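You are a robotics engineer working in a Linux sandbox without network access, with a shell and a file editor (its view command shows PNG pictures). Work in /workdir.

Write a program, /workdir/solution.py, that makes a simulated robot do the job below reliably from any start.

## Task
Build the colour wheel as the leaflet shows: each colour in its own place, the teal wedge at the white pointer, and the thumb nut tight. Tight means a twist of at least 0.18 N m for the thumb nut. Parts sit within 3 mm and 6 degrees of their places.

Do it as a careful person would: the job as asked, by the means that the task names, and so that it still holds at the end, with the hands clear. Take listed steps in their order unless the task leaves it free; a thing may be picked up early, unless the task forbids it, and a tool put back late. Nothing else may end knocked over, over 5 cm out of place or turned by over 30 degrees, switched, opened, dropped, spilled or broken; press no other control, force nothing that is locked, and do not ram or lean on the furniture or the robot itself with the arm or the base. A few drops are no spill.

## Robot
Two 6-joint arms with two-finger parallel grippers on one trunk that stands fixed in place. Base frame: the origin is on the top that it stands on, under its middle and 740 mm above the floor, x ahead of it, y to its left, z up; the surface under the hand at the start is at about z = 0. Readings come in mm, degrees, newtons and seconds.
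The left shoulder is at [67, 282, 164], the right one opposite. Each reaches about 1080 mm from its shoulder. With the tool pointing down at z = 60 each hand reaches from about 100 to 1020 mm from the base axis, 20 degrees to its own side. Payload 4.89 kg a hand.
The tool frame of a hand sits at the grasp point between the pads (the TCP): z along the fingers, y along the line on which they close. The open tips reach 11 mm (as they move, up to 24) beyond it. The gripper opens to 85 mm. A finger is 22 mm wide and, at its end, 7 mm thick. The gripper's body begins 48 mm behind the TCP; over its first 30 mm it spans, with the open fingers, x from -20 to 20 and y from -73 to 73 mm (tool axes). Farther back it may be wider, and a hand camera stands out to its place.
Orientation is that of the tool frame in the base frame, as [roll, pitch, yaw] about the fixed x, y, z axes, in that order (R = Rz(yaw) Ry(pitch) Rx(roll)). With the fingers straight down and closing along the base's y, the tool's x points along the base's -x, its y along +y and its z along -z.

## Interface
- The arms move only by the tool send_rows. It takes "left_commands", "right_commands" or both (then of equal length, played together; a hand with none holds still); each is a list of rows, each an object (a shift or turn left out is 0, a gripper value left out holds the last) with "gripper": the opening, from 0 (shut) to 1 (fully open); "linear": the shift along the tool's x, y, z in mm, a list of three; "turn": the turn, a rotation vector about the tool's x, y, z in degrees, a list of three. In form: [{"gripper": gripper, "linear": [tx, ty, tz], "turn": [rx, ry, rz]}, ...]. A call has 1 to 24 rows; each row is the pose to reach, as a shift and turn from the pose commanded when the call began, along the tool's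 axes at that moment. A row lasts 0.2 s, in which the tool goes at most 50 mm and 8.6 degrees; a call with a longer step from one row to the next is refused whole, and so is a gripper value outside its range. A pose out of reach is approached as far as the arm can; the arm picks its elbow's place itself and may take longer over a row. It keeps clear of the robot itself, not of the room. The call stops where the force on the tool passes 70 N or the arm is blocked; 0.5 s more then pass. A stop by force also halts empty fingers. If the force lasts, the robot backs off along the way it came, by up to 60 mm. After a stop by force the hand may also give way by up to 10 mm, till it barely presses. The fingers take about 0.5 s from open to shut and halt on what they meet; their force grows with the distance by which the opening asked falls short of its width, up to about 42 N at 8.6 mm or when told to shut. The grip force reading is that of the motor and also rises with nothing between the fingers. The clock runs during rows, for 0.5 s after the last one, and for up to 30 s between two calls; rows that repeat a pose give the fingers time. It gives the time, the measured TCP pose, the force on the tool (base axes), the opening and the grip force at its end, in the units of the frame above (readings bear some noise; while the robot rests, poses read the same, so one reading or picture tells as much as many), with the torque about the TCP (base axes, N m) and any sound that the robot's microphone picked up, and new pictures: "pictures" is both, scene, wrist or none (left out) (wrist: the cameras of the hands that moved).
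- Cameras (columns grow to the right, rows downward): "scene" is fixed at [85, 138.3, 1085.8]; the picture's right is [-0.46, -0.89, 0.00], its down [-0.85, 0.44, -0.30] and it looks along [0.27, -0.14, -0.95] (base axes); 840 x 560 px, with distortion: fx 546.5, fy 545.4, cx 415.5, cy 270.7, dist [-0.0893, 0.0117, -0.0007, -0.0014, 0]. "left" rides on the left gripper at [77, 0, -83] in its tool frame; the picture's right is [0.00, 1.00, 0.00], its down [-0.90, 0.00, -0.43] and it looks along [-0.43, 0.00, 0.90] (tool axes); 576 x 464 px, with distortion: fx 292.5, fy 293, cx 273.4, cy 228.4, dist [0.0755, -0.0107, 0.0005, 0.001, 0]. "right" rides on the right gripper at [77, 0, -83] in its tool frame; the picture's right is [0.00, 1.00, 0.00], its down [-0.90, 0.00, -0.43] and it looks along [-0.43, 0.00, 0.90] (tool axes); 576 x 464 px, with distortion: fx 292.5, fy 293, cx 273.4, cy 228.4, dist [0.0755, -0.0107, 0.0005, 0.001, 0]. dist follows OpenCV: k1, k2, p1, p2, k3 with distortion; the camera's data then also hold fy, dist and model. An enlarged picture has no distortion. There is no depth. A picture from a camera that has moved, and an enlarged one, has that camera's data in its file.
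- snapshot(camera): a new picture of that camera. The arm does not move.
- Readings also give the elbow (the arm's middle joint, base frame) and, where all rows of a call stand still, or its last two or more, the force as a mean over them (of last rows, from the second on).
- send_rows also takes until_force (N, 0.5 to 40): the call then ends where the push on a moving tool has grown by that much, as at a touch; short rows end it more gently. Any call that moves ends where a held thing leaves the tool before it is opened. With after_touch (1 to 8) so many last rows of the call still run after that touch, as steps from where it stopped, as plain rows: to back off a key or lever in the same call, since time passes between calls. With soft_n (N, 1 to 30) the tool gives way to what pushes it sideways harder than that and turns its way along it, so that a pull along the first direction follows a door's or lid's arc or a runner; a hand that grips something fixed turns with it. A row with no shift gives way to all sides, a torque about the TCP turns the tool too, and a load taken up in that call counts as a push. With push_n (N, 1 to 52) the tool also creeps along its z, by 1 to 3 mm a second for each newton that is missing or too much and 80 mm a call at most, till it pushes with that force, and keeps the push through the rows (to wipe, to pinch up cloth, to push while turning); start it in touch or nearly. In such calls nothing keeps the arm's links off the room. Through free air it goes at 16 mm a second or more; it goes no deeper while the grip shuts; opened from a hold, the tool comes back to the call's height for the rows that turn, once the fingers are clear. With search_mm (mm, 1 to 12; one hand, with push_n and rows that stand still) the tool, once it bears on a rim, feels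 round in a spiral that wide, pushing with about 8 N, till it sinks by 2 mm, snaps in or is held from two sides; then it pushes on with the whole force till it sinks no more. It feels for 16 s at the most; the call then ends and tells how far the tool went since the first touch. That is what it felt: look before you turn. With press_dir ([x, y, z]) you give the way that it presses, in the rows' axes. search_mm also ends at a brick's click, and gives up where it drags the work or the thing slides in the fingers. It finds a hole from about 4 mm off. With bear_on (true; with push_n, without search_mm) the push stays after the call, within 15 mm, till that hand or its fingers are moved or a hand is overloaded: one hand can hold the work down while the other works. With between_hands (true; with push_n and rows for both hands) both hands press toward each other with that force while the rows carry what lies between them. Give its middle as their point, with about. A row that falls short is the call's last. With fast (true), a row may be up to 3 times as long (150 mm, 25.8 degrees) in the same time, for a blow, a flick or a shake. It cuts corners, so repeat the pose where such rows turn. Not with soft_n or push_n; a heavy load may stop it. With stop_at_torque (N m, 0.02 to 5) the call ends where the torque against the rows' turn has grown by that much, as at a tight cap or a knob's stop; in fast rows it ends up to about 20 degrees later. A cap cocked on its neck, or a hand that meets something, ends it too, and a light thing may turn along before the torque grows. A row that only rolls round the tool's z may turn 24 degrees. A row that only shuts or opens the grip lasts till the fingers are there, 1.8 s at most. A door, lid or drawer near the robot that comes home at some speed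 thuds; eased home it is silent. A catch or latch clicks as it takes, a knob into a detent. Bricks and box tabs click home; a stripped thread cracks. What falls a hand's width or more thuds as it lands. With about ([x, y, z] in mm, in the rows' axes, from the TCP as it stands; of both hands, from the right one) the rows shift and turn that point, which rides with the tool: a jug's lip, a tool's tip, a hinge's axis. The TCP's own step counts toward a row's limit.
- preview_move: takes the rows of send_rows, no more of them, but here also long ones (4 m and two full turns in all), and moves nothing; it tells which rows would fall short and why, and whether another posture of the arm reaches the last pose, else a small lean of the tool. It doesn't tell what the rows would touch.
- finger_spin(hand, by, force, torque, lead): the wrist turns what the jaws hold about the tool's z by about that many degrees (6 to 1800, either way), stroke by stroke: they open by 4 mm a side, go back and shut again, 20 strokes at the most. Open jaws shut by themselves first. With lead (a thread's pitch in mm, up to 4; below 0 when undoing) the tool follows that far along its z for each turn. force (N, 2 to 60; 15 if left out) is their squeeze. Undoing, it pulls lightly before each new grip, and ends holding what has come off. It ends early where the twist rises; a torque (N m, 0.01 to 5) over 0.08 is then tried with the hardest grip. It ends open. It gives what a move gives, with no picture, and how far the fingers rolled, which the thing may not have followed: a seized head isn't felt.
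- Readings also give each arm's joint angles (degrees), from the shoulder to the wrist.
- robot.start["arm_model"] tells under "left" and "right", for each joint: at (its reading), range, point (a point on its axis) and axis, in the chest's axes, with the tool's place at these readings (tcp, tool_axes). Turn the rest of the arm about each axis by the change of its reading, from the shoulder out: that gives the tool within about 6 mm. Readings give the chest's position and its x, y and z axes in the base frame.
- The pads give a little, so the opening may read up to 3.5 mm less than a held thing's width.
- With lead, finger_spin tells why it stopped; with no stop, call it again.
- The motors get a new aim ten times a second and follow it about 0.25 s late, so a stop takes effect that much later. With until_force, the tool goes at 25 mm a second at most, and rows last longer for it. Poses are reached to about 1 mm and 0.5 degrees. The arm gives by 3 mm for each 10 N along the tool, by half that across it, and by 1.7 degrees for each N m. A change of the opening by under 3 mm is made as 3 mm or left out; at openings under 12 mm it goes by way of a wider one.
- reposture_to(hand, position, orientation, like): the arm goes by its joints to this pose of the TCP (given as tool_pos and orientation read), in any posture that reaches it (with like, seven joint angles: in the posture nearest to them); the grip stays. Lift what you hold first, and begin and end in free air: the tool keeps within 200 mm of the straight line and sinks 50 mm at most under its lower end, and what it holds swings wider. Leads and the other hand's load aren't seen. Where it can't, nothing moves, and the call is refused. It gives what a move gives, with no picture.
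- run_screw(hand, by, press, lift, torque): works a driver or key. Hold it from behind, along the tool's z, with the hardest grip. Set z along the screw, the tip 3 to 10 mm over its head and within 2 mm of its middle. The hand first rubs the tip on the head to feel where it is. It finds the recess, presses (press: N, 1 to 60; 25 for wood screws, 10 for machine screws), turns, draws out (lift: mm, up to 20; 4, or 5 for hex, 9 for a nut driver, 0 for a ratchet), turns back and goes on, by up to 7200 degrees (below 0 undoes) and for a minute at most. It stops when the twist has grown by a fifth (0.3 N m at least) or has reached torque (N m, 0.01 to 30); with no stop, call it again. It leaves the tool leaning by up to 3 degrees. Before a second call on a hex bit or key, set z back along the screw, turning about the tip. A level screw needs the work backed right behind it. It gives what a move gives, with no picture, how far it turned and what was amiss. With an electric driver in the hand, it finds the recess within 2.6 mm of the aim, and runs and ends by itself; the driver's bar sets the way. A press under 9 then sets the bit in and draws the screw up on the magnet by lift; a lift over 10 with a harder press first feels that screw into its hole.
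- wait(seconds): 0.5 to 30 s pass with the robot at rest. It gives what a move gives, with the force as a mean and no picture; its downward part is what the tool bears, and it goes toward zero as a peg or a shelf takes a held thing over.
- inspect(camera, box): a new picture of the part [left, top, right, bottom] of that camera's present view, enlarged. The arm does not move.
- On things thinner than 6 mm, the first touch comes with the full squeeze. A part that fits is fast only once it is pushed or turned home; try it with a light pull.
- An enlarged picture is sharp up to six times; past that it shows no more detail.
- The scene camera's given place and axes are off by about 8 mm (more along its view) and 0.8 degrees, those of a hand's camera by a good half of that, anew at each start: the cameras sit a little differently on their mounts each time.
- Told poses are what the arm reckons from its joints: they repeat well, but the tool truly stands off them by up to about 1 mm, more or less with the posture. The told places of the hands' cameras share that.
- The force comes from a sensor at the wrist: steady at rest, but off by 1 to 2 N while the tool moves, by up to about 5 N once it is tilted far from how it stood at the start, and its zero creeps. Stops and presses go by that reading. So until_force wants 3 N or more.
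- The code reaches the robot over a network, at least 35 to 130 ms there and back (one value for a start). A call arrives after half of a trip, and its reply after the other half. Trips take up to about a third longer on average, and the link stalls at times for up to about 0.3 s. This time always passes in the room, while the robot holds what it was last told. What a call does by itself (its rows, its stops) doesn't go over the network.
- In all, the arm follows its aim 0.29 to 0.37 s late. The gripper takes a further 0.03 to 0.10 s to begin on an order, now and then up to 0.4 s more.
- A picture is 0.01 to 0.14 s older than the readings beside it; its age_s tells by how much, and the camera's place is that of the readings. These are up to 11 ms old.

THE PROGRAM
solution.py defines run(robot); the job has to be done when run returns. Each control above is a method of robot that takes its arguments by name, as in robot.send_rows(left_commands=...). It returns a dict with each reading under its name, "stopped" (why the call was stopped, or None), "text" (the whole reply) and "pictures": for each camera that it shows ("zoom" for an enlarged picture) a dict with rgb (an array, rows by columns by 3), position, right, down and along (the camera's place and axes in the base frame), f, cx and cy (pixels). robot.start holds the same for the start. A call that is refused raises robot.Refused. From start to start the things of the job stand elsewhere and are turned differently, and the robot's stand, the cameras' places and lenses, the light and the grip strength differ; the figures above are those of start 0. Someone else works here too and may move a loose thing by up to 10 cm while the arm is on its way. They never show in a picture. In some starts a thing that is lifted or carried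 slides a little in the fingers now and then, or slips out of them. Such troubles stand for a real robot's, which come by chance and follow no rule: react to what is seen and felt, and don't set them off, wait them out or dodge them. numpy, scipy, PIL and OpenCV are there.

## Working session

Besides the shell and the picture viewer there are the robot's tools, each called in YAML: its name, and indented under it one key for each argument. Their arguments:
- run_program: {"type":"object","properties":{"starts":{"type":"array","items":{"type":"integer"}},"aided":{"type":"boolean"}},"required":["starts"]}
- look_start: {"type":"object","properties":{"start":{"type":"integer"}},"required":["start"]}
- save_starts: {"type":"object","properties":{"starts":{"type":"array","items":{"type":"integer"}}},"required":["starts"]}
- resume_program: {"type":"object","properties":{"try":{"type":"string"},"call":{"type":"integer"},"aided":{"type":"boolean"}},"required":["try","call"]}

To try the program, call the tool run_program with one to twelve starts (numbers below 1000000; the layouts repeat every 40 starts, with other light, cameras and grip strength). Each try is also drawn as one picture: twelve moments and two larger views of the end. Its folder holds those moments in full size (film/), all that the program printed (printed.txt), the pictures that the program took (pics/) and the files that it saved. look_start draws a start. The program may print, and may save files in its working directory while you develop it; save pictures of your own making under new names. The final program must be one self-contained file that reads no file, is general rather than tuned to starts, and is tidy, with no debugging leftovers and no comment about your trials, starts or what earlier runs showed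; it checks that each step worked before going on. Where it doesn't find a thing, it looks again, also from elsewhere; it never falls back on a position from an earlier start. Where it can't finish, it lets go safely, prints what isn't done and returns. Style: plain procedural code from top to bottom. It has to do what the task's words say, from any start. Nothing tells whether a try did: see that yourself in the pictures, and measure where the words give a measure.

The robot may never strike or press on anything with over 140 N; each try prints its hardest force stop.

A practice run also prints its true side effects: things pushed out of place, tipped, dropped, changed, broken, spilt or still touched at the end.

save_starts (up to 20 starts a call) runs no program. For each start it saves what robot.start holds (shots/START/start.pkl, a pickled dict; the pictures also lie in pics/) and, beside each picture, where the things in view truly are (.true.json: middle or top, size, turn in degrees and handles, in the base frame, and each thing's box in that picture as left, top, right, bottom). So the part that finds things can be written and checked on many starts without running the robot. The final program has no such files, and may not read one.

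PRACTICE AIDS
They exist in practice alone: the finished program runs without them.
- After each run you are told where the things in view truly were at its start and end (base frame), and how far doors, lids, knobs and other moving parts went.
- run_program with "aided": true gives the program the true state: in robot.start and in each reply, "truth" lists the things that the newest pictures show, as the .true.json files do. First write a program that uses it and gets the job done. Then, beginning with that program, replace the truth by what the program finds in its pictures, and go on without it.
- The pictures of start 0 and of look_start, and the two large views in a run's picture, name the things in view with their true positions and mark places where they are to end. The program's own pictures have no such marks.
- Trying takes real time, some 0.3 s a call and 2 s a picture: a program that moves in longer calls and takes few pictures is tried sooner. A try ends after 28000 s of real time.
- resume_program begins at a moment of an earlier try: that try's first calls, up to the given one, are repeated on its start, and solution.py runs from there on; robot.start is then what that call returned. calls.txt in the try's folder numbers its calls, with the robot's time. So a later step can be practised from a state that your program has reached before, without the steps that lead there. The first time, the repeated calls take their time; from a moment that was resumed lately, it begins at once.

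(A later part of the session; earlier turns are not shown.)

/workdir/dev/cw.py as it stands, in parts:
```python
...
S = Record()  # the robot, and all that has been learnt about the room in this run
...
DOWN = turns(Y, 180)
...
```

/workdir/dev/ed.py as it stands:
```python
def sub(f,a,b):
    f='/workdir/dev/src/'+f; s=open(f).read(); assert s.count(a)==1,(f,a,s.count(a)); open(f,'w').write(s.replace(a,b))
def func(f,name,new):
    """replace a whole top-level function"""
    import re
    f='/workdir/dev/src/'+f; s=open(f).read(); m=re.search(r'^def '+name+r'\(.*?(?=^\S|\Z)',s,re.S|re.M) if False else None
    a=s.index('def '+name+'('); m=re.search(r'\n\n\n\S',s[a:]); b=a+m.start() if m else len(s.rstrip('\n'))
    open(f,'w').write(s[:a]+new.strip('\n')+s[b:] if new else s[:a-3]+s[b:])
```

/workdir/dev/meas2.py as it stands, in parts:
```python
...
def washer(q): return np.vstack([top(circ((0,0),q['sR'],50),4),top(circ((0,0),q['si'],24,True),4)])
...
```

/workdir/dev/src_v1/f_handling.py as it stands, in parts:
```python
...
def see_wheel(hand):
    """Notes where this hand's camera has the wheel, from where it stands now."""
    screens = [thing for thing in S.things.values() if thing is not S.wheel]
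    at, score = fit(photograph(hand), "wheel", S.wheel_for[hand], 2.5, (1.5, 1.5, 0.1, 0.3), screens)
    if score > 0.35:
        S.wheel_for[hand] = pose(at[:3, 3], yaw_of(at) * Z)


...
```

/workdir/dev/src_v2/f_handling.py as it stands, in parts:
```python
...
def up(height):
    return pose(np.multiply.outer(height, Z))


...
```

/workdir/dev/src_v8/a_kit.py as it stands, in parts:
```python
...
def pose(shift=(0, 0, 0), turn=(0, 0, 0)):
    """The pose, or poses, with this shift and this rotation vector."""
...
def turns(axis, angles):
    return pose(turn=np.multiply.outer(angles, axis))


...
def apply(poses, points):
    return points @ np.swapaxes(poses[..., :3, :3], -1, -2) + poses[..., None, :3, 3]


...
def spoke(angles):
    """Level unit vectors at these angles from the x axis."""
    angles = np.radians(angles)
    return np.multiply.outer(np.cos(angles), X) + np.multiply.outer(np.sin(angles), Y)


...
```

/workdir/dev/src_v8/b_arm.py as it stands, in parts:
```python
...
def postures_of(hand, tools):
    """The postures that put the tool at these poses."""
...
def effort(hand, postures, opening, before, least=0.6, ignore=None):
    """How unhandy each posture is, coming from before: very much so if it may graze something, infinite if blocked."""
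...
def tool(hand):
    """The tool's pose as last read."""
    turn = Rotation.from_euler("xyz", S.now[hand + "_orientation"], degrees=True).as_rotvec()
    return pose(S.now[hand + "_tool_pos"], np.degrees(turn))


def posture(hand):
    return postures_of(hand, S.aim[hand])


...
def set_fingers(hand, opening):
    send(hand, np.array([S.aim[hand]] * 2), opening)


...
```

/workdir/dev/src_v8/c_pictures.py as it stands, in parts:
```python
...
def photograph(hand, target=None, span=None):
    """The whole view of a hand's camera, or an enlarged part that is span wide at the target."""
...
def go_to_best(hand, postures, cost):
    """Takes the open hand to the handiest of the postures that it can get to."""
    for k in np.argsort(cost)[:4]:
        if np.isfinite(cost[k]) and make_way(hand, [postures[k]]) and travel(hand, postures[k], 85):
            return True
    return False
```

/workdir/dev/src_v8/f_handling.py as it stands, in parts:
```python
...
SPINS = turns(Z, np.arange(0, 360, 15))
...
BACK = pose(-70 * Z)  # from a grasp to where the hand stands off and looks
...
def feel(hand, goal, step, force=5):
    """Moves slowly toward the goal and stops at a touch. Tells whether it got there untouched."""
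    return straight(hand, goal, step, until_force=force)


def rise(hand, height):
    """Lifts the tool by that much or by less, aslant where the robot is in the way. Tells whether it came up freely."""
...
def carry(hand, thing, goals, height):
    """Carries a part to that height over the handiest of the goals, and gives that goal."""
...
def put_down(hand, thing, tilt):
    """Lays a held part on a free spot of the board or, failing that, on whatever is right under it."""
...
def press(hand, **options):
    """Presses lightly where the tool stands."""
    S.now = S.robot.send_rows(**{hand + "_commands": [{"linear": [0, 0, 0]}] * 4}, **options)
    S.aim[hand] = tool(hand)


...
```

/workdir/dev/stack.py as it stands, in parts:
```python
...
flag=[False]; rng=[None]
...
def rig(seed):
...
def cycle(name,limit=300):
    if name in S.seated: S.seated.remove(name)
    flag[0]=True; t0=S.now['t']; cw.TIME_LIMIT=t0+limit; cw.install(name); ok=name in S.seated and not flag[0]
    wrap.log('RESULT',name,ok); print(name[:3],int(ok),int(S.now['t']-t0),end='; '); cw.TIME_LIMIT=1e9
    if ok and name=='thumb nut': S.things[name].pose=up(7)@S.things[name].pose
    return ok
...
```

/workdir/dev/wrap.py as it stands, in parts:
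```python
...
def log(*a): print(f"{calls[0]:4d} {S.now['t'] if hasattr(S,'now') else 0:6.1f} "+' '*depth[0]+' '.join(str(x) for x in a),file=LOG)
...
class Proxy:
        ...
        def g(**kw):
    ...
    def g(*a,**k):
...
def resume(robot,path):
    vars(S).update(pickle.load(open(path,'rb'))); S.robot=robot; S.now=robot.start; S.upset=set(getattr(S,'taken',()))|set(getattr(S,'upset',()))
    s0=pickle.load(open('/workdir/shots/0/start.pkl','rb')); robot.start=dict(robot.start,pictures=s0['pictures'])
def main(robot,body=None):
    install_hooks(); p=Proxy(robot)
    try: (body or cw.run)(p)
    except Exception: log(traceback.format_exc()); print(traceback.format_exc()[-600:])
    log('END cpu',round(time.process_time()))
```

```bash
cd /workdir/dev; export OMP_NUM_THREADS=1 OPENBLAS_NUM_THREADS=1; cat > /tmp/e.py <<'E'
import sys; sys.path.insert(0,'/workdir/dev')
from ed import *
func('f_handling.py','slide_out','''
def slide_out(washer):
    """Slides the washer outward under the shut fingertips if it lies among the knobs, where no grip has room."""
    x, y, z = apply(inv(S.wheel.pose), washer.pose[:3, 3])[0]
    if not (42 < np.hypot(x, y) < 80 and z < 62):
        return False
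    lane = S.wheel.pose @ turns(Z, 18 + 36 * (np.degrees(np.arctan2(y, x)) // 36))
    x, y, z = apply(inv(lane), washer.pose[:3, 3])[0]
    tools = lane @ pose((x + 3, y - np.clip(y, -6, 6), z + 65)) @ turns(Z, [0, 180]) @ DOWN
    for hand in S.hands:
        postures = postures_of(hand, tools)
        if go_to_best(hand, postures, effort(hand, postures, 85, posture(hand))):
            set_fingers(hand, 0)
            feel(hand, up(-48) @ S.aim[hand], 2.4)
            press(hand, push_n=6)
            for radius in max(x + 3, 52), 94:
                shift = (apply(lane, radius * X)[0] - tool(hand)[:3, 3]) * (1, 1, 0)
                straight(hand, pose(shift) @ S.aim[hand], 3, push_n=6)
                S.aim[hand] = tool(hand)
            straight(hand, S.aim[hand] @ BACK, 18)
            return True
    return False
''')
E
python3 /tmp/e.py; python3 build.py
cat >> stack.py <<'E'
def slides(robot,spots):
    """drops the washer at the given places (radius, angle in the wheel's frame)"""
    global drop
    todo=list(spots)
    def drop(h,name):
        t=S.things[name]; flag[0]=False; r,a=todo.pop(0)
        p=apply(S.wheel.pose,r*spoke(a)+72*Z)[0]
        cw.carry(h,t,pose(p)@SPINS,15)
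        cw.set_fingers(h,t.width+8); cw.set_fingers(h,0); wrap.log('DROPPED',name,apply(inv(S.wheel.pose),p)[0].round())
    def body(r):
        st0=cw.straight
        def straight(h,g,*a,**k):
            res=st0(h,g,*a,**k)
            if wrap.stack and 'slide_out' in wrap.stack: wrap.log('  slide',res,apply(inv(S.wheel.pose),g[:3,3])[0].round(1),apply(inv(S.wheel.pose),tool(h)[:3,3])[0].round(1),S.now[h+'_force'],S.now['text'][-200:].replace('\n',' ') if 'push_n' in k else '')
            return res
        cw.straight=straight
        wrap.resume(r,'/workdir/runs/028_start258/ck_0710_put_in_thumb_nut.pkl')
        h='left'; S.aim[h]=tool(h); wrap.cur[0]='thumb nut'; cw.rise(h,25); cw.see_wheel(photograph(h)); cw.put_down(h,S.things['thumb nut'],0); rig(0)
        while todo:
            if not cycle('washer',200): break
    wrap.main(robot,body)
E
cat > /workdir/solution.py <<'E'
import os,sys
os.environ.setdefault('OMP_NUM_THREADS','1'); os.environ.setdefault('OPENBLAS_NUM_THREADS','1')
sys.path.insert(0,'/workdir/dev')
import stack
def run(robot): stack.slides(robot,[(72,201),(60,54),(66,-54),(50,140),(78,-8)])
E
sed -n '90,140p' wrap.py
```

```text
    def fit(view,kind,guess,reach,*a,**k):
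        at,s=fit0(view,kind,guess,reach,*a,**k)
        if stack and stack[-1] in('take','see_held','see_wheel','shows_seated'):
            n=save(view,kind=kind,guess=guess,at=at,score=s,reach=reach,a=a) if last[0] is not view else ''; last[0]=view
            log('fit',n,stack[-1],kind,f"s{s:.2f}",'d',(at-guess)[:3,3].round(2),'r',turn_of(at@inv(guess)).round(1))
        return at,s
    cw.fit=fit
    det0=cw.detect
    def detect(view,kinds,ground=8,name=None):
        r=det0(view,kinds,ground,name); log('saved',save(view,kinds=list(kinds),ground=ground,found=r,S={k:v for k,v in state().items() if k!='things'})); return r
    cw.detect=detect
def resume(robot,path):
    vars(S).update(pickle.load(open(path,'rb'))); S.robot=robot; S.now=robot.start; S.upset=set(getattr(S,'taken',()))|set(getattr(S,'upset',()))
    s0=pickle.load(open('/workdir/shots/0/start.pkl','rb')); robot.start=dict(robot.start,pictures=s0['pictures'])
def main(robot,body=None):
    install_hooks(); p=Proxy(robot)
    try: (body or cw.run)(p)
    except Exception: log(traceback.format_exc()); print(traceback.format_exc()[-600:])
    log('END cpu',round(time.process_time()))
```

resume_program:
  try: "028_start258"
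  call: 723

```text
start 258: the program ran to its end; ended at 1061 s after 49 calls; force stops 0; side effects: cw washer is still touched; picture: runs/037_start258/film.png
truly, at the start (base frame, mm): teal wedge middle [183.0, -72.0, 22.0], turned -147.0 degrees; navy wedge middle [285.0, 436.0, 28.0], turned -177.0 degrees; plum wedge middle [358.0, -44.0, 28.0], turned -110.0 degrees; pink wedge middle [362.0, 430.0, 28.0], turned 90.0 degrees; red wedge middle [258.0, 50.0, 28.0], turned -80.0 degrees; coral wedge middle [458.0, 430.0, 28.0], turned -90.0 degrees; mustard wedge middle [358.0, 49.0, 28.0], turned -65.0 degrees; cream wedge middle [158.0, 571.0, 16.0], turned 36.0 degrees; brown wedge middle [462.0, 50.0, 28.0], turned 90.0 degrees; sage wedge middle [358.0, 525.0, 28.0], turned -80.0 degrees; white sample disc middle [322.0, 662.0, 23.0], turned 82.0 degrees; grey sample disc middle [263.0, 646.0, 23.0], turned 1.0 degrees; black sample disc middle [445.0, 620.0, 23.0], turned -90.0 degrees; gold sample disc middle [460.0, 525.0, 23.0], turned -90.0 degrees; hub plate middle [465.0, -60.0, 21.0], turned -90.0 degrees; steel washer middle [330.0, -145.0, 22.0], turned -90.0 degrees
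truly, at the end (base frame, mm): teal wedge middle [419.0, 240.0, 52.0], turned -91.0 degrees; navy wedge middle [407.0, 202.0, 52.0], turned -126.0 degrees; plum wedge middle [375.0, 180.0, 52.0], turned -162.0 degrees; pink wedge middle [336.0, 179.0, 52.0], turned 163.0 degrees; red wedge middle [305.0, 203.0, 51.0], turned 126.0 degrees; coral wedge middle [293.0, 240.0, 52.0], turned 90.0 degrees; mustard wedge middle [304.0, 278.0, 52.0], turned 54.0 degrees; cream wedge middle [336.0, 300.0, 52.0], turned 18.0 degrees; brown wedge middle [376.0, 301.0, 52.0], turned -18.0 degrees; sage wedge middle [407.0, 278.0, 52.0], turned -54.0 degrees; white sample disc middle [451.0, 336.0, 47.0], turned 25.0 degrees; grey sample disc middle [451.0, 144.0, 47.0], turned -93.0 degrees; black sample disc middle [259.0, 145.0, 47.0], turned -169.0 degrees; gold sample disc middle [259.0, 335.0, 47.0], turned -112.0 degrees; hub plate middle [356.0, 240.0, 59.0], turned -54.0 degrees; steel washer middle [288.0, 214.0, 52.0], turned -65.0 degrees
/workdir/dev/wrap.py", line 45, in g
    try: r=f(*a,**k)
           ~^^^^^^^^
  File "/workdir/dev/cw.py", line 1273, in slide_out
    press(hand, push_n=6)
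    ~~~~~^^^^^^^^^^^^^^^^
  File "/workdir/dev/wrap.py", line 79, in press
    z=tool(h)[2,3]; press0(h,**k); log('press',k.get('search_mm'),'dz',round(tool(h)[2,3]-z,1),'base',(tool(h)@S.things[cur[0]].held-S.wheel.pose)[:3,3].round(1))
                                                                                                               ^^^^^^^^^^^^^^^^^^^^^
AttributeError: 'types.SimpleNamespace' object has no attribute 'held'
```

```bash
cd /workdir/dev; sed -i "s/(tool(h)@S.things\[cur\[0\]\].held-S.wheel.pose)/(tool(h)@getattr(S.things[cur[0]],'held',np.eye(4))-S.wheel.pose)/" wrap.py; grep -n "slide" ../runs/037_start258/log.txt | cut -c1-250
```

```text
14:  17 1018.4  slide_out washer[356.5 239.8  70.2]t0 s0.67 c[  8. -13. -18.]
15:  17 1018.4   = slide_out False 
32:  43 1049.6  slide_out washer[288.9 213.4  54.4]t0 s0.69 c[ 53. -17. -24.]
34:  48 1059.8      slide False [-70.7 -23.   69.2] [-71.  -22.1  77.2] [-1.3, -0.8, 1.4] 
53:    if name == "washer" and slide_out(S.things[name]):
58:  File "/workdir/dev/cw.py", line 1273, in slide_out
```

resume_program:
  try: "028_start258"
  call: 723

```text
start 258: the program ran to its end; ended at 1551 s after 401 calls; force stops 0; side effects: none; picture: runs/038_start258/film.png
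truly, at the start (base frame, mm): teal wedge middle [183.0, -72.0, 22.0], turned -147.0 degrees; navy wedge middle [285.0, 436.0, 28.0], turned -177.0 degrees; plum wedge middle [358.0, -44.0, 28.0], turned -110.0 degrees; pink wedge middle [362.0, 430.0, 28.0], turned 90.0 degrees; red wedge middle [258.0, 50.0, 28.0], turned -80.0 degrees; coral wedge middle [458.0, 430.0, 28.0], turned -90.0 degrees; mustard wedge middle [358.0, 49.0, 28.0], turned -65.0 degrees; cream wedge middle [158.0, 571.0, 16.0], turned 36.0 degrees; brown wedge middle [462.0, 50.0, 28.0], turned 90.0 degrees; sage wedge middle [358.0, 525.0, 28.0], turned -80.0 degrees; white sample disc middle [322.0, 662.0, 23.0], turned 82.0 degrees; grey sample disc middle [263.0, 646.0, 23.0], turned 1.0 degrees; black sample disc middle [445.0, 620.0, 23.0], turned -90.0 degrees; gold sample disc middle [460.0, 525.0, 23.0], turned -90.0 degrees; hub plate middle [465.0, -60.0, 21.0], turned -90.0 degrees; steel washer middle [330.0, -145.0, 22.0], turned -90.0 degrees
truly, at the end (base frame, mm): teal wedge middle [419.0, 240.0, 52.0], turned -91.0 degrees; navy wedge middle [407.0, 202.0, 52.0], turned -126.0 degrees; plum wedge middle [375.0, 180.0, 52.0], turned -162.0 degrees; pink wedge middle [336.0, 179.0, 52.0], turned 163.0 degrees; red wedge middle [305.0, 203.0, 52.0], turned 126.0 degrees; coral wedge middle [293.0, 240.0, 52.0], turned 90.0 degrees; mustard wedge middle [304.0, 278.0, 52.0], turned 54.0 degrees; cream wedge middle [336.0, 301.0, 52.0], turned 18.0 degrees; brown wedge middle [376.0, 301.0, 52.0], turned -18.0 degrees; sage wedge middle [407.0, 278.0, 52.0], turned -54.0 degrees; white sample disc middle [451.0, 337.0, 47.0], turned 25.0 degrees; grey sample disc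 middle [451.0, 144.0, 47.0], turned -93.0 degrees; black sample disc middle [259.0, 145.0, 47.0], turned -169.0 degrees; gold sample disc middle [260.0, 336.0, 47.0], turned -112.0 degrees; hub plate middle [356.0, 240.0, 59.0], turned -55.0 degrees; steel washer middle [300.0, 312.0, 52.0], turned 19.0 degrees
was 1 112; was 1 95; was 1 107; was 0 221;
```

```bash
cd /workdir/dev; grep -E "slide|DROPPED|RESULT|plan_grasp|= take|press|= put_in" ../runs/038_start258/log.txt | cut -c1-200 | sed 's/  */ /g' | head -120
```

```text
 17 1018.1 slide_out washer[356.2 239.6 70.1]t0 s0.73 c[ 7. -13. -18.]
 17 1018.1 = slide_out False 
 17 1018.1 = plan_grasp plan(left cost 12 rest None w24 lean 0 U[ -9. 320. 93. 0. 90. 84.]) cpu1.9
 31 1037.3 = take True 
 39 1045.5 DROPPED washer [-67. -26. 72.]
 43 1049.9 slide_out washer[289.1 214. 54.7]t0 s0.71 c[ 53. -17. -24.]
 48 1060.0 slide False [-70.4 -22.9 69.5] [-71.8 -22. 77.3] [-1.5, -0.7, 1.5] 
 49 1061.5 press None dz 0.0 base [-71.6 -22.1 77.3]
 50 1062.5 slide True [-70.4 -22.9 77.3] [-70.5 -22.6 77.2] [-6.0, 0.6, 8.5] w: [131.2, -397.8, 583.1] left joints allow a turn about the tool's z of: [20.0, -320.0] chest position: [0.1, 0.2, 
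 51 1064.7 slide True [-89.4 -29. 77.2] [-88.1 -29.2 77.3] [0.4, 1.0, 5.6] .0] right_elbow: [131.2, -397.8, 583.1] left joints allow a turn about the tool's z of: [30.0, -310.0] chest position
 52 1066.2 slide True [-88.6 -29.4 147.3] [-89.8 -29.2 145.2] [-1.2, -0.2, 0.4] 
 52 1066.2 = slide_out True 
 56 1069.2 slide_out washer[272.1 208.1 55.8]t0 s0.83 c[ 29. -15. -22.]
 56 1069.2 = slide_out False 
 56 1069.2 = plan_grasp plan(left cost 17 rest None w24 lean 0 U[-18. 268. 79. 0. 90. 151.]) cpu1.6
 70 1088.5 = take True 
 90 1120.3 press 2 dz -14.2 base [ 0.8 1.5 68.2]
 90 1120.3 = put_in True 
 96 1126.2 RESULT washer True
 100 1129.8 slide_out washer[357.9 240.8 74.5]t0 s0.73 c[ 29. -15. -22.]
 100 1129.8 = slide_out False 
 100 1129.8 = plan_grasp plan(left cost 4 rest None w24 lean 0 U[ -8. 321. 93. 0. 90. 140.]) cpu2.1
 109 1143.0 = take True 
 117 1150.8 DROPPED washer [35. 49. 72.]
 121 1155.3 slide_out washer[390.4 286.1 52.9]t0 s0.81 c[-43. -7. -14.]
 126 1166.7 slide False [35.9 49.4 68. ] [36.4 49.7 77.7] [-1.4, -0.4, 1.4] 
 127 1168.2 press None dz 0.0 base [36.3 49.7 77.7]
 128 1169.2 slide True [35.9 49.4 77.7] [36.4 49.5 77.7] [-1.0, 1.6, 6.2] ht_elbow: [131.2, -397.8, 583.1] left joints allow a turn about the tool's z of: [40.0, -300.0] chest position: [0.1, 0.2,
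 129 1172.2 slide True [55.3 76. 77.7] [54.7 74.9 77.5] [-3.1, -2.3, 5.7] w: [131.2, -397.8, 583.1] left joints allow a turn about the tool's z of: [40.0, -300.0] chest position: [0.1, 0.2, 164.0
 130 1173.7 slide True [ 54.8 75.1 147.5] [ 53.8 75.8 145.3] [-1.2, -0.3, 0.4] 
 130 1173.7 = slide_out True 
 134 1176.9 slide_out washer[409. 311.4 53.9]t0 s0.87 c[ 5. -13. -17.]
 134 1176.9 = slide_out False 
 134 1176.9 = plan_grasp plan(left cost 18 rest None w24 lean 0 U[ 4. 340. 77. 0. 90. 133.]) cpu1.8
 148 1196.3 = take True 
 165 1216.6 press 2 dz -15.2 base [-1.1 0.1 68. ]
 165 1216.6 = put_in True 
 171 1221.8 RESULT washer True
 175 1225.4 slide_out washer[356.8 240. 71.6]t0 s0.78 c[ 29. -15. -21.]
 175 1225.4 = slide_out False 
 175 1225.4 = plan_grasp plan(left cost 11 rest None w24 lean 0 U[ -9. 320. 94. 0. 90. 119.]) cpu1.9
 189 1244.0 = take True 
 197 1252.0 DROPPED washer [ 39. -53. 72.]
 201 1255.6 slide_out washer[396.2 185.5 54.6]t0 s0.72 c[ 36. -15. -21.]
 206 1267.9 slide False [ 41.5 -57.2 69.6] [ 41.7 -57.7 77.6] [-1.1, -0.4, 1.4] 
 207 1269.5 press None dz 0.0 base [ 41.9 -57.7 77.6]
 208 1270.4 slide True [ 41.5 -57.2 77.6] [ 41.7 -57.6 77.6] [-0.6, -1.9, 6.3] t_elbow: [131.2, -397.8, 583.1] left joints allow a turn about the tool's z of: [130.0, -210.0] chest position: [0.
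 209 1272.8 slide True [ 55.3 -76. 77.6] [ 54.6 -74.6 77.4] [-2.7, 1.0, 7.0] t_elbow: [131.2, -397.8, 583.1] left joints allow a turn about the tool's z of: [140.0, -210.0] chest position: [0.1
 210 1274.3 slide True [ 54.6 -75. 147.4] [ 54.6 -74.9 145.8] [-1.3, -0.6, 1.0] 
 210 1274.3 = slide_out True 
 214 1277.7 slide_out washer[408.5 168.5 53.9]t0 s0.91 c[-25. -12. -19.]
 214 1277.7 = slide_out False 
 214 1277.7 = plan_grasp plan(left cost 13 rest None w24 lean 0 U[-18. 408. 77. -0. 90. 25.]) cpu1.6
 228 1297.2 = take True 
 247 1323.6 = put_in True 
 253 1328.9 RESULT washer True
 257 1332.3 slide_out washer[357.2 239.3 68.8]t0 s0.70 c[-32. -8. -16.]
 257 1332.3 = slide_out False 
 257 1332.3 = plan_grasp plan(left cost 27 rest None w24 lean 12 U[-11. 330. 93. 12. 93. 15.]) cpu1.8
 271 1351.2 = take True 
 279 1359.3 DROPPED washer [-38. 32. 72.]
 291 1375.1 slide_out washer[318.4 272. 52.8]t37 s0.68 c[ 1. -10. -13.]
 296 1385.2 slide False [-35.2 39. 68.3] [-35. 39.4 86.8] [-1.0, -1.0, 1.0] 
 297 1386.7 press None dz -0.5 base [-35.2 39.1 86.3]
 298 1387.9 slide True [-30.7 42.3 86.3] [-30.9 41.7 84.5] [-1.6, -1.0, 0.8] .0] right_elbow: [131.2, -397.8, 583.1] left joints allow a turn about the tool's z of: [300.0, -40.0] chest positi
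 300 1392.7 slide False [-55.3 76. 84.5] [-54.4 75.2 73.5] [0.7, -4.0, 6.2] angles: [-157.6, -10.0, 0.0, 100.9, 91.4, 89.9, 0.0] right_elbow: [131.2, -397.8, 583.1] chest position: [0.1, 0.2,
 301 1394.3 slide True [-54.7 75.6 143.5] [-55.9 76.1 141.7] [-1.4, -0.4, 0.0] 
 301 1394.3 = slide_out True 
 305 1397.5 slide_out washer[316.3 271.6 53.6]t25 s0.78 c[-19. -12. -17.]
 310 1406.7 slide False [-37.1 37.9 69. ] [-37.4 39. 84.7] [-1.4, -0.2, 1.6] 
 311 1408.2 press None dz -0.1 base [-37.4 39. 84.6]
 312 1409.6 slide True [-30.9 42.5 84.6] [-31.5 42.3 82.9] [-1.9, -0.6, 0.7] .0] right_elbow: [131.2, -397.8, 583.1] left joints allow a turn about the tool's z of: [300.0, -40.0] chest positi
 314 1414.2 slide False [-55.3 76. 82.9] [-54.6 75.3 73.6] [0.0, -3.8, 7.3] angles: [-157.6, -10.0, 0.0, 100.9, 91.4, 89.9, 0.0] right_elbow: [131.2, -397.8, 583.1] chest position: [0.1, 0.2,
 315 1415.8 slide True [-54.5 75.4 143.6] [-55.6 75.6 141.8] [-1.4, -0.9, 0.3] 
 315 1415.8 = slide_out True 
 319 1418.8 slide_out washer[319.2 271. 56. ]t13 s0.85 c[ -1. -12. -17.]
 324 1428.8 slide False [-33. 37.1 71.2] [-33.3 37.5 82.4] [-2.1, -0.5, 1.9] 
 325 1430.3 press None dz -0.2 base [-33.3 37.4 82.2]
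 326 1431.5 slide True [-30.6 42.1 82.2] [-31.2 41.9 81.2] [-1.9, -1.2, 3.4] .0] right_elbow: [131.2, -397.8, 583.1] left joints allow a turn about the tool's z of: [300.0, -40.0] chest positi
 328 1436.1 slide False [-55.3 76. 81.2] [-54.3 75.8 73.7] [0.5, -4.1, 6.9] angles: [-157.6, -10.0, 0.0, 100.9, 91.4, 89.9, 0.0] right_elbow: [131.2, -397.8, 583.1] chest position: [0.1, 0.2,
 329 1437.7 slide True [-54.5 75.8 143.7] [-55.4 76.2 141.8] [-1.6, -0.5, -0.1] 
 329 1437.7 = slide_out True 
 333 1442.1 slide_out washer[321.2 275.1 51.2]t0 s0.54 c[-29. -8. -14.]
 338 1452.5 slide False [-31.4 41.5 66.3] [-31.9 42.5 81.6] [-1.3, -0.6, 0.5] 
 339 1454.1 press None dz -3.9 base [-31.9 42. 77.7]
 340 1455.0 slide True [-30.6 42.1 77.7] [-31.5 41.9 77.6] [-4.8, 1.5, 7.8] w: [131.2, -397.8, 583.1] left joints allow a turn about the tool's z of: [300.0, -40.0] chest position: [0.1, 0.2, 
 341 1458.6 slide True [-55.3 76. 77.6] [-53.5 75.3 73.5] [0.8, -4.1, 6.2] w: [131.2, -397.8, 583.1] left joints allow a turn about the tool's z of: [290.0, -50.0] chest position: [0.1, 0.2, 
 342 1460.1 slide True [-53.5 75.3 143.5] [-54.6 76.1 141.8] [-1.7, -1.2, 0.3] 
 342 1460.1 = slide_out True 
 366 1488.2 slide_out washer[320.8 276.1 51.1]t0 s0.72 c[-29. -10. -17.]
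 371 1499.0 slide False [-31.8 42.5 66.2] [-32.7 43.3 77.5] [-2.2, -1.0, 1.7] 
 372 1500.6 press None dz 0.0 base [-32.7 43.2 77.5]
 373 1501.5 slide True [-31.2 42.9 77.5] [-32. 42.9 77.4] [-4.5, 0.2, 7.1] : [131.2, -397.8, 583.1] left joints allow a turn about the tool's z of: [120.0, -220.0] chest position: [0.1, 0.2, 
 374 1505.1 slide True [-55.3 76. 77.4] [-54.1 75.4 73.5] [-0.6, -1.9, 3.0] 0] right_elbow: [131.2, -397.8, 583.1] left joints allow a turn about the tool's z of: [110.0, -230.0] chest positi
 375 1506.7 slide True [-54.1 75.3 143.5] [-55.2 75.1 143.1] [-2.1, -0.7, 0.9] 
 375 1506.7 = slide_out True 
 379 1509.9 slide_out washer[321.4 282.2 52.7]t0 s0.74 c[-23. -9. -15.]
 384 1519.7 slide False [-33.8 46.6 67.8] [-33.9 46.8 77.6] [-1.7, -0.7, 1.5] 
 385 1521.3 press None dz -0.1 base [-33.9 46.7 77.5]
 386 1522.2 slide True [-33.8 46.6 77.5] [-33.7 46.8 77.5] [-3.4, -0.2, 7.4] : [131.2, -397.8, 583.1] left joints allow a turn about the tool's z of: [120.0, -230.0] chest position: [0.1, 0.2,
 387 1525.6 slide True [-55.3 76. 77.5] [-54.9 75.7 77.4] [-0.2, -2.5, 5.9] : [131.2, -397.8, 583.1] left joints allow a turn about the tool's z of: [110.0, -230.0] chest position: [0.1, 0.2,
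 388 1527.2 slide True [-54.7 75.7 147.4] [-56.4 76. 145.4] [-1.7, -0.8, 0.4] 
 388 1527.2 = slide_out True 
 392 1532.4 slide_out washer[311.5 297.2 54.2]t0 s0.84 c[ 48. -16. -20.]
 397 1544.5 slide False [-44.4 61.1 69.4] [-45.1 61.7 77.7] [-1.7, -0.6, 1.7] 
 398 1546.0 press None dz 0.0 base [-45. 61.6 77.7]
 399 1547.0 slide True [-44.4 61.1 77.7] [-44.5 60.8 77.5] [-3.5, -0.7, 7.6] : [131.2, -397.8, 583.1] left joints allow a turn about the tool's z of: [110.0, -230.0] chest position: [0.1, 0.2,
 400 1549.1 slide True [-55.3 76. 77.5] [-54.6 75.3 77.6] [-0.4, -2.5, 5.9] : [131.2, -397.8, 583.1] left joints allow a turn about the tool's z of: [110.0, -230.0] chest position: [0.1, 0.2,
 401 1550.7 slide True [-54.7 75.4 147.6] [-55.7 76.2 146. ] [-1.5, -0.6, 0.6] 
 401 1550.7 = slide_out True 
 401 1550.7 RESULT washer False
```

```bash
cd /workdir/dev; export OMP_NUM_THREADS=1 OPENBLAS_NUM_THREADS=1; cat > /tmp/e.py <<'E'
import sys; sys.path.insert(0,'/workdir/dev')
from ed import *
sub('f_handling.py','''    tools = lane @ pose((x + 3, y - np.clip(y, -6, 6), z + 65)) @ turns(Z, [0, 180]) @ DOWN
''','''    start = max(x + 3, 54)  # clear of the hub plate
    tools = lane @ pose((start, y - np.clip(y, -6, 6), z + 65)) @ turns(Z, [0, 180]) @ DOWN
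''')
sub('f_handling.py','for radius in max(x + 3, 52), 94:','for radius in start, 94:')
E
python3 /tmp/e.py; python3 build.py; cat src/d_fit.py; awk 'length>120{print FILENAME": "FNR": "length}' cw.py; cat build.py
```

```text
# ---------------------------------------------------------------- fitting a shape to a picture

FAINT = 0.008  # an edge's least change of tone for each pixel


def behind(planes, points, eye, grow):
    """Which points a convex solid, grown by so much, hides from the eye."""
    a, b = points @ planes[:, :3].T - planes[:, 3] - grow, eye @ planes[:, :3].T - planes[:, 3] - grow
    crossing = a / np.where(a == b, 1e-9, a - b)
    enter = np.where(a > 0, np.where(b < a, crossing, np.inf), 0).max(1)
    return enter < np.where((a <= 0) & (b > 0), crossing, 1).min(1)


def in_sight(view, points, screens=()):
    """Which points are in the picture, and hidden neither by the fingers nor by the screening things."""
    seen = in_frame(view, points)
    groups = [(view.tool, view.fingers)]
    for at, solids in groups + [(thing.pose, SHAPES[thing.kind].solids) for thing in screens]:
        local, eye = apply(inv(at), points), apply(inv(at), view.camera[:3, 3])
        for planes in solids:
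            seen &= ~behind(planes, local, eye, 0.4)
    return seen


def outline(view, edges, at):
    """Where edge samples show from this camera, the direction across each, and its weight."""
    corner, wall, cap, rounding = edges[:, :3], edges[:, 3:6], edges[:, 6:9], edges[:, 9:10]
    centre = corner - rounding * (wall + cap)
    sight = unit((view.camera[:3, 3] - at[:3, 3]) @ at[:3, :3] - centre)
    a, b = dot(sight, wall), dot(sight, cap)
    contour = (a > 0) != (b > 0)
    weight = np.where(contour, 1, edges[:, 10] * (a > 0))
    use = weight > 0
    wall, cap, sight, a, b = wall[use], cap[use], sight[use], a[use, None], b[use, None]
    bulge = unit(np.where(contour[use, None], np.abs(b) * wall + np.abs(a) * cap, wall + cap))
    across = unit(np.cross(np.cross(wall, cap), sight))
    across *= np.sign(dot(across, wall))[:, None]
    return apply(at, centre[use] + rounding[use] * bulge), across @ at[:3, :3].T, weight[use]


def open_edges(view, kind, at, screens=()):
    """The edge samples of a shape that nothing hides."""
    edges, eye = SHAPES[kind].edges, apply(inv(at), view.camera[:3, 3])
    seen = in_sight(view, apply(at, edges[:, :3]), screens)
    for planes in SHAPES[kind].solids:
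        seen &= ~behind(planes, edges[:, :3], eye, -0.3)
    return edges[seen]


def nearest_edges(view, points, across, reach, pixel, falling):
    """How far across from each point the picture has a sharp edge, and how sure that edge is.

    At the points marked as falling, only an edge that is darker on its outer side counts.
    """
    middle = project(view, points)
    normal = project(view, points + 0.75 * pixel * across) - middle
    count = int(reach / pixel / 0.75) + 5
    line = middle[:, None] + np.arange(-count, count + 1)[:, None] * normal[:, None]
    sideways = 2 * normal[:, None, ::-1] * (1, -1)
    one, two, three = (sample(view.tones, line + side * sideways) for side in (-1, 0, 1))
    profile = (one + two + three) / 3
    change = profile[:, 2:] - profile[:, :-2]
    slope = norm(change, axis=2) / 1.5
    slope[falling] *= change[falling, :, 0] < 0
    before, here, after = slope[:, 3:-5], slope[:, 4:-4], slope[:, 5:-3]
    sharp = here - np.minimum(slope[:, :-8], slope[:, 8:]) - norm(one - three, axis=2)[:, 5:-5] / 4
    sharp = np.maximum(sharp, 0) * ((here >= before) & (here >= after))
    offsets = 0.75 * pixel * np.arange(5 - count, count - 4)
    best = np.arange(len(points)), (np.sqrt(sharp) * np.exp(-(offsets / reach) ** 2)).argmax(1)
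    before, here, after, sharp = before[best], here[best], after[best], sharp[best]
    between = np.clip(0.5 * (before - after) / np.minimum(before - 2 * here + after, -1e-6), -1, 1)
    return offsets[best[1]] + 0.75 * pixel * between, sharp ** 2 / (sharp ** 2 + FAINT ** 2)


def fit(view, kind, guess, reach, slack=(8, 8, 15, 15), screens=()):
    """The pose near guess at which the shape's edges lie on those of the picture, and the share that do.

    Edges are sought within reach; slack is how far the guess may be off: sideways, in height, in tilt and in yaw.
    """
    at, pivot = guess, pose(SHAPES[kind].middle)
    pixel = norm(guess[:3, 3] - view.camera[:3, 3]) / view.f
    finest = max(3 * pixel, 1.0)
    stiffness = np.repeat([*slack[:2], *np.radians(slack[2:])], (2, 1, 2, 1)) ** -2
    for k, reach in enumerate(np.r_[np.geomspace(max(reach, finest), finest, 5), finest]):
        if k % 3 == 0:
            edges = open_edges(view, kind, at, screens)
        points, across, weight = outline(view, edges, at)
        if len(points) < 12:
            return guess, 0.0
        offset, sure = nearest_edges(view, points, across, reach, pixel, (kind == "wheel") & (points[:, 2] > 40))
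        centre = (at @ pivot)[:3, 3]
        levers = np.c_[across, np.cross(points - centre, across)]
        drift = np.r_[centre - (guess @ pivot)[:3, 3], np.radians(turn_of(at @ inv(guess)))]
        change = np.zeros(6)
        for scale in reach * np.array([0.5, 0.25, 0.15, 0.12]):
            trust = weight * sure / (scale ** 2 + (offset - levers @ change) ** 2) / 4
            change = np.linalg.solve(levers.T * trust @ levers + np.diag(stiffness),
                                     levers.T @ (trust * offset) - stiffness * drift)
        at = pose(centre + change[:3], np.degrees(change[3:])) @ pose(-centre) @ at
    close = np.exp(-((offset - levers @ change) / ((0.6 if kind == "nut" else 0.2) + 0.8 * pixel)) ** 2)
    facing = across @ view.camera[:3, :2]
    sides = 2 * (facing[:, 0] > 0) + (facing[:, 1] > 0)
    held, all_of = np.bincount(sides, weight * sure * close, 4), np.bincount(sides, weight, 4)
    return at, float(0.6 * held.sum() / all_of.sum() + 0.4 * (held / (all_of + 1e-9))[all_of > weight.sum() / 10].min())


def best_of(fits):
    return max(fits, key=lambda result: result[1])


# ---------------------------------------------------------------- finding shapes in a picture

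def edge_map(view, height, grain):
    """The picture's edges as seen straight down on a level plane: twice their angle, as complex numbers."""
    eye, size = view.camera[:3, 3], np.array(view.rgb.shape[1::-1])
    rays = np.c_[(np.array([[0, 0], [0, 1], [1, 0], [1, 1]]) * size - view.centre) / view.f, np.ones(4)]
    rays = rays @ view.camera[:3, :3].T
    corners = eye + rays * ((eye[2] - height) / np.maximum(-rays[:, 2], 0.6 * norm(rays, axis=1)))[:, None]
    fine = int(np.clip(round(grain * view.f / (eye[2] - height)), 1, 5))
    first, counts = np.r_[corners[:, :2].min(0), height], np.ptp(corners[:, :2], axis=0) // grain
    xs, ys = (first[k] + grain * ((np.arange(counts[k] * fine) + 0.5) / fine - 0.5) for k in (0, 1))
    grid = np.stack([*np.meshgrid(xs, ys), np.full((len(ys), len(xs)), height)], -1)
    tones = sample(view.tones, project(view, grid))
    dx, dy = (cv2.Sobel(tones, cv2.CV_32F, k, 1 - k, scale=1 / 8) for k in (1, 0))
    slope = np.sqrt((dx * dx + dy * dy).sum(2))
    sharp = np.maximum(slope - cv2.GaussianBlur(slope, (0, 0), 2.5), 0) * in_frame(view, grid)
    field = np.dstack([(dx * dx - dy * dy).sum(2), 2 * (dx * dy).sum(2)])
    field *= (sharp ** 2 / (sharp ** 2 + (0.6 * FAINT) ** 2) / (slope ** 2 + 1e-9))[..., None]
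    field = cv2.resize(field, None, fx=1 / fine, fy=1 / fine, interpolation=cv2.INTER_AREA)
    field = fine * cv2.GaussianBlur(field, (0, 0), 1.1)
    return Record(field=field[..., 0] + 1j * field[..., 1], corner=first, grain=grain, eye=eye, sight=rays.mean(0),
                  tones=np.where(in_frame(view, grid)[..., None], tones, 0)[::fine, ::fine])


def on_map(chart, points):
    """The map's cells (column, row) in which these points show."""
    level = chart.eye + (points - chart.eye) * ((chart.corner[2] - chart.eye[2]) / (points - chart.eye)[..., 2:])
    return (level - chart.corner)[..., :2] / chart.grain


def traced(view, chart, edges, at):
    """How edge samples would show in the map: their cells, and the factors that match them with its field."""
    points, across, weight = outline(view, edges, at)
    cells = on_map(chart, points)
    along = unit(on_map(chart, points + np.cross(across, unit(points - chart.eye))) - cells)
    return cells, (along @ (-1j, -1)) ** 2 * weight / weight.sum()


def peaks(view, chart, kind, poses, least):
    """Where a shape matches the map when these poses are shifted about at their heights, the best first."""
    size = [cv2.getOptimalDFTSize(n + 40) for n in chart.field.shape]
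    spectrum = fft2(chart.field.astype(np.complex64), size)
    poses, scores, sight = poses.copy(), [], chart.sight
    for at in poses:
        middle = apply(at, SHAPES[kind].middle)[0]
        at[:3, 3] += chart.eye + sight * (middle - chart.eye)[2] / sight[2] - middle
        cells, factors = traced(view, chart, SHAPES[kind].edges, at)
        cells = np.rint(cells - on_map(chart, chart.eye + sight)).astype(int)
        stencil = np.zeros(size, np.complex64)
        np.add.at(stencil, (cells[:, 1] % size[0], cells[:, 0] % size[1]), factors.conj())
        scores.append(ifft2(spectrum * fft2(stencil).conj()).real)
    best, which = np.max(scores, 0).astype(np.float32), np.argmax(scores, 0)
    rows, columns = np.nonzero((best > least) & (best == cv2.dilate(best, np.ones((15, 15)))))
    for k in np.argsort(-best[rows, columns])[:60]:
        at, ray = poses[which[rows[k], columns[k]]], chart.corner + chart.grain * np.r_[columns[k], rows[k], 0] - chart.eye
        middle = apply(at, SHAPES[kind].middle)[0]
        yield pose(chart.eye + ray * (middle - chart.eye)[2] / ray[2] - middle) @ at


def find_wheel(view, yaws):
    """The wheel's pose in a picture, turned by about one of the yaws; None if it does not show."""
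    for guess in islice(peaks(view, edge_map(view, 43.5, 1.5), "wheel", turns(Z, yaws), 0.12), 2):
        at, score = fit(view, "wheel", guess, 6)
        if score > 0.55:
            return at
    return None


def standing_on(height, kind, at, eye):
    """The pose moved along the line of sight until the part's lowest point is at that height."""
    ray = apply(at, SHAPES[kind].middle)[0] - eye
    return pose(ray * (height - apply(at, SHAPES[kind].corners)[:, 2].min()) / ray[2]) @ at


def resting_fit(view, chart, kind, guess, reach):
    """Fits a part that keeps its tilt and, unless it is on the wheel, rests on the table, the board or the stand."""
    if chart.corner[2] > 45:
        return fit(view, kind, guess, reach, (8, 8, 0.2, 15))
    off_board = depth_outside(BOARD[:4], apply(inv(S.board) @ guess, SHAPES[kind].middle))[0]
    grounds = [0] * int(off_board > -5) + [BOARD_TOP] * int(off_board < 12) + [STAND_TOP] * (kind == "washer")
    return best_of(fit(view, kind, standing_on(ground, kind, guess, chart.eye), reach, (8, 0.1, 0.2, 15))
                   for ground in grounds)


def best_fit(view, chart, kind, guess):
    """Fits a part that may be some mm off the guess; it leans otherwise only if that fits clearly better.

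    The nut looks much the same at any lean when it is seen along its axis, so its lean counts against it.
    """
    centre = apply(guess, SHAPES[kind].middle)[0]
    shifts = np.array([(x, y) for x in range(-5, 6) for y in range(-5, 6)])
    trials = []
    for lean in [0 * Z, *(11 * spoke(np.arange(0, 360, 60))), *(22 * spoke(np.arange(0, 360, 30)))]:
        at = pose(centre, lean) @ pose(-centre) @ guess
        cells, factors = traced(view, chart, SHAPES[kind].edges, at)
        cells = np.clip(np.rint(cells + shifts[:, None]).astype(int), 0, np.array(chart.field.shape[::-1]) - 1)
        match = (chart.field[cells[..., 1], cells[..., 0]] @ factors).real
        trials.append((match.max(), pose((*chart.grain * shifts[match.argmax()], 0)) @ at))
    level, score = resting_fit(view, chart, kind, trials[0][1], 4)
    trials.sort(key=lambda trial: -trial[0])
    if score > 0.75 or trials[0][0] < 0.3:
        return level, score
    at, other = best_of(fit(view, kind, at, 4) for _, at in trials[:3])
    if other > score + 0.2 and tilt_of(inv(guess) @ at) > 5:
        return at, other - 0.2 * (kind == "nut")
    return level, score


def board_tones(view, point):
    """The tones of the wooden board near a point; if it does not show, as they were last seen."""
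    board = np.array([(x, y, BOARD_TOP) for x in range(-140, 151, 14) for y in range(-415, 416, 14) if abs(y) > 145])
    board = apply(S.board, board)
    board = board[in_sight(view, board)]
    if len(board) > 20:
        nearest = board[np.argsort(norm(board - point, axis=1))[:160]]
        S.board_tones[view.hand] = np.median(sample(view.tones, project(view, nearest)), axis=0)
    return S.board_tones[view.hand]


def find_at(view, kind, at, score):
    """A part as it shows at this pose; its colour is lightness, red against green, and green against blue."""
    points, across, weight = outline(view, open_edges(view, kind, at), at)
    find = Record(kind=kind, pose=at, score=score, detail=weight.sum(), colour=np.zeros(3), shown=0)
    if (weight == 1).sum() > 4:
        inside = (points - np.multiply.outer((2.5, 4), across))[:, weight == 1].reshape(-1, 3)
        tones = sample(view.tones, project(view, inside))
        plain = tones[:, 2 if kind == "nut" else 0]  # shade darkens a part, and glints whiten the brass
        find.colour = np.median(tones[plain >= np.median(plain)], axis=0) - board_tones(view, middle_of(find))
        find.shown = in_sight(view, apply(at, SHAPES[kind].corners)).mean()
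    return find


def worth(find, name):
    """How well a find passes for the part of that name, by its edges and its colour."""
    kind, tones, sheen = KIT[name]
    misfit = norm((100 * find.colour - tones) / (sheen, 5, 5))
    return (find.score - 0.25) * find.shown - 0.012 * misfit ** 2 if find.kind == kind else -1


def evidence(find):
    return max(worth(find, name) for name in KIT) * np.sqrt(find.detail * SHAPES[find.kind].radius)


def distinct(found):
    """Of the finds that overlap, those with the most evidence."""
    kept = []
    for thing in sorted((find for find in found if evidence(find) > 0), key=evidence, reverse=True):
        local = [(other, apply(inv(other.pose), middle_of(thing))[0]) for other in kept]
        if all(depth_outside(SHAPES[other.kind].solids[0], point * (1, 1, 0) + SHAPES[other.kind].middle * Z) > 8
               or abs(point[2]) > 45 for other, point in local):
            kept.append(thing)
    return kept


# How parts are sought: kind, tilt, the side that is lowest, the step between the yaws to try, and how many to expect.
SEARCHES = [("wedge", 0, 0, 9, 11), ("hub", 0, 0, 360, 1), ("washer", 0, 0, 360, 3),
            ("disc", 0, 0, 360, 7), ("disc", 32, 0, 30, 5), ("disc", 90, 0, 15, 3),
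            ("nut", 0, 0, 360, 4), ("nut", 180, 0, 360, 4), ("nut", 90, 0, 20, 3)]
# How else they may come to rest after a fall.
TUMBLES = [("wedge", tilt, side, 12, 1) for tilt in (50, 90, 125, 150) for side in (0, 108, 180, -108)]
TUMBLES += [("wedge", 180, 0, 12, 1), ("disc", 180, 0, 360, 2)] + [("disc", tilt, 0, 20, 2) for tilt in (60, 120, 148)]


def grounds_near(point, span):
    """About how high a part may rest within span of this point: beside the wheel, on it, or on its stud."""
    x, y, _ = apply(inv(S.wheel.pose), point)[0]
    outside = max(abs(x), abs(y)) - 124
    return [8] * int(outside > -span) + [44] * int(outside < span) + [72] * int(np.hypot(x, y) < 15 + span)


def may_lie_at(view, point, ground):
    """Whether a point in a picture is over such ground: not on the robot, on a seated disc or far from the board."""
    x, y, _ = apply(inv(S.board), point)[0]
    if not (-400 < x < 180 and abs(y) < 555) or ground not in grounds_near(point, 5):
        return False
    sight = np.linspace(view.camera[:3, 3], point, 12)
    discs = [S.things[name] for name in S.seated if KIT[name][0] == "disc"]
    clear = gaps(view.hand, postures_of(view.hand, view.tool[None]), 85, apply(inv(view.tool), sight[3:]))[0][0] > 2
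    return clear and in_sight(view, 2 * sight[-1:] - sight[-4], discs)[0]


def patches_of(view, chart, name):
    """Which cells of an edge map lie well within a patch of a part's colour."""
    colours = 100 * (cv2.GaussianBlur(chart.tones, (0, 0), 1.2) - board_tones(view, chart.eye))
    palette = [KIT[name][1], (0, 0, 0)] + [tones for kind, tones, _ in KIT.values() if kind == KIT[name][0]]
    misfits = np.array([norm((colours - tones) / (20, 5, 5), axis=2) for tones in palette])
    return cv2.erode((misfits[0] < np.minimum(misfits.min(0) + 1.5, 8)).astype(np.uint8), np.ones((7, 7)))


def keep_colour(view, chart, name):
    """Cuts an edge map down to the patches of a part's colour. Tells whether it has any."""
    patches = cv2.dilate(patches_of(view, chart, name), np.ones((31, 31) if KIT[name][0] == "wedge" else (13, 13)))
    x, y, columns, rows = cv2.boundingRect(patches)
    chart.field = (chart.field * patches)[y:y + rows, x:x + columns]
    chart.corner = chart.corner + chart.grain * np.array([x, y, 0])
    chart.sight = chart.corner + chart.grain * np.array([columns, rows, 0]) / 2 - chart.eye
    return rows > 0


def convincing(view, find, ground):
    """Whether a find rests on this ground and enough of it shows. An empty seat has a wedge's outline, but no knob."""
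    if find.shown < 0.8 or not -14 < apply(find.pose, SHAPES[find.kind].corners)[:, 2].min() - ground < 22:
        return False
    if find.kind != "wedge":
        return find.score > 0.35
    if tilt_of(find.pose) > 40:
        return find.score > (0.72 if tilt_of(find.pose) > 135 else 0.58)
    return find.score > 0.35 and fit(view, "knob", find.pose, 1.5, (1, 1, 1, 1))[1] > 0.2


def detect(view, searches, ground=8, name=None):
    """The parts in a picture that rest at about the height of this ground; with a name, only those of its colour."""
    chart, found = edge_map(view, ground + 15, 1.3), []
    if name and not keep_colour(view, chart, name):
        return []
    for kind, tilt, side, step, most in searches:
        lying = turns(Y, tilt) @ turns(Z, -side)
        lying = up(ground - apply(lying, SHAPES[kind].corners)[:, 2].min()) @ lying
        guesses = (guess for guess in peaks(view, chart, kind, turns(Z, np.arange(0, 360, step)) @ lying, 0.16)
                   if may_lie_at(view, apply(guess, SHAPES[kind].middle)[0], ground))
        for guess in islice(guesses, most):
            ends = [guess, guess @ up(22) @ turns(Y, 180)] if (kind, tilt) == ("disc", 90) else [guess]
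            find = find_at(view, kind, *best_of(best_fit(view, chart, kind, end) for end in ends))
            if convincing(view, find, ground):
                found.append(find)
    return distinct(found)


def toppled_nuts(view, ground):
    """The nut on its side. Its knurl blurs the edge map, so it is tried every way round at each patch of brass."""
    chart, found = edge_map(view, ground + 15, 1.3), []
    lying = turns(Z, np.arange(0, 360, 20))[:, None] @ turns(Y, (72, 90) if ground < 20 else (45, 70, 95, 125))
    for cell in cv2.connectedComponentsWithStats(patches_of(view, chart, "thumb nut"))[3][1:]:
        centre = chart.corner + chart.grain * np.r_[cell, 0]
        if may_lie_at(view, centre, ground):
            guesses = pose(centre) @ lying.reshape(-1, 4, 4) @ pose(-SHAPES["nut"].middle)
            at, score = best_of(resting_fit(view, chart, "nut", guess, 8) for guess in guesses)
            leaning, other = fit(view, "nut", at, 4)
            found.append(find_at(view, "nut", *best_of([(at, score), (leaning, other - 0.1)])))
    return [find for find in found if find.score > 0.6 and convincing(view, find, ground)]
cw.py: 129: 124
cw.py: 706: 123
cw.py: 983: 123
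cw.py: 1307: 126
import glob,sys
src=''.join(open(f).read() for f in sorted(glob.glob('/workdir/dev/src/*.py')))
open('/workdir/dev/cw.py','w').write(src)
```

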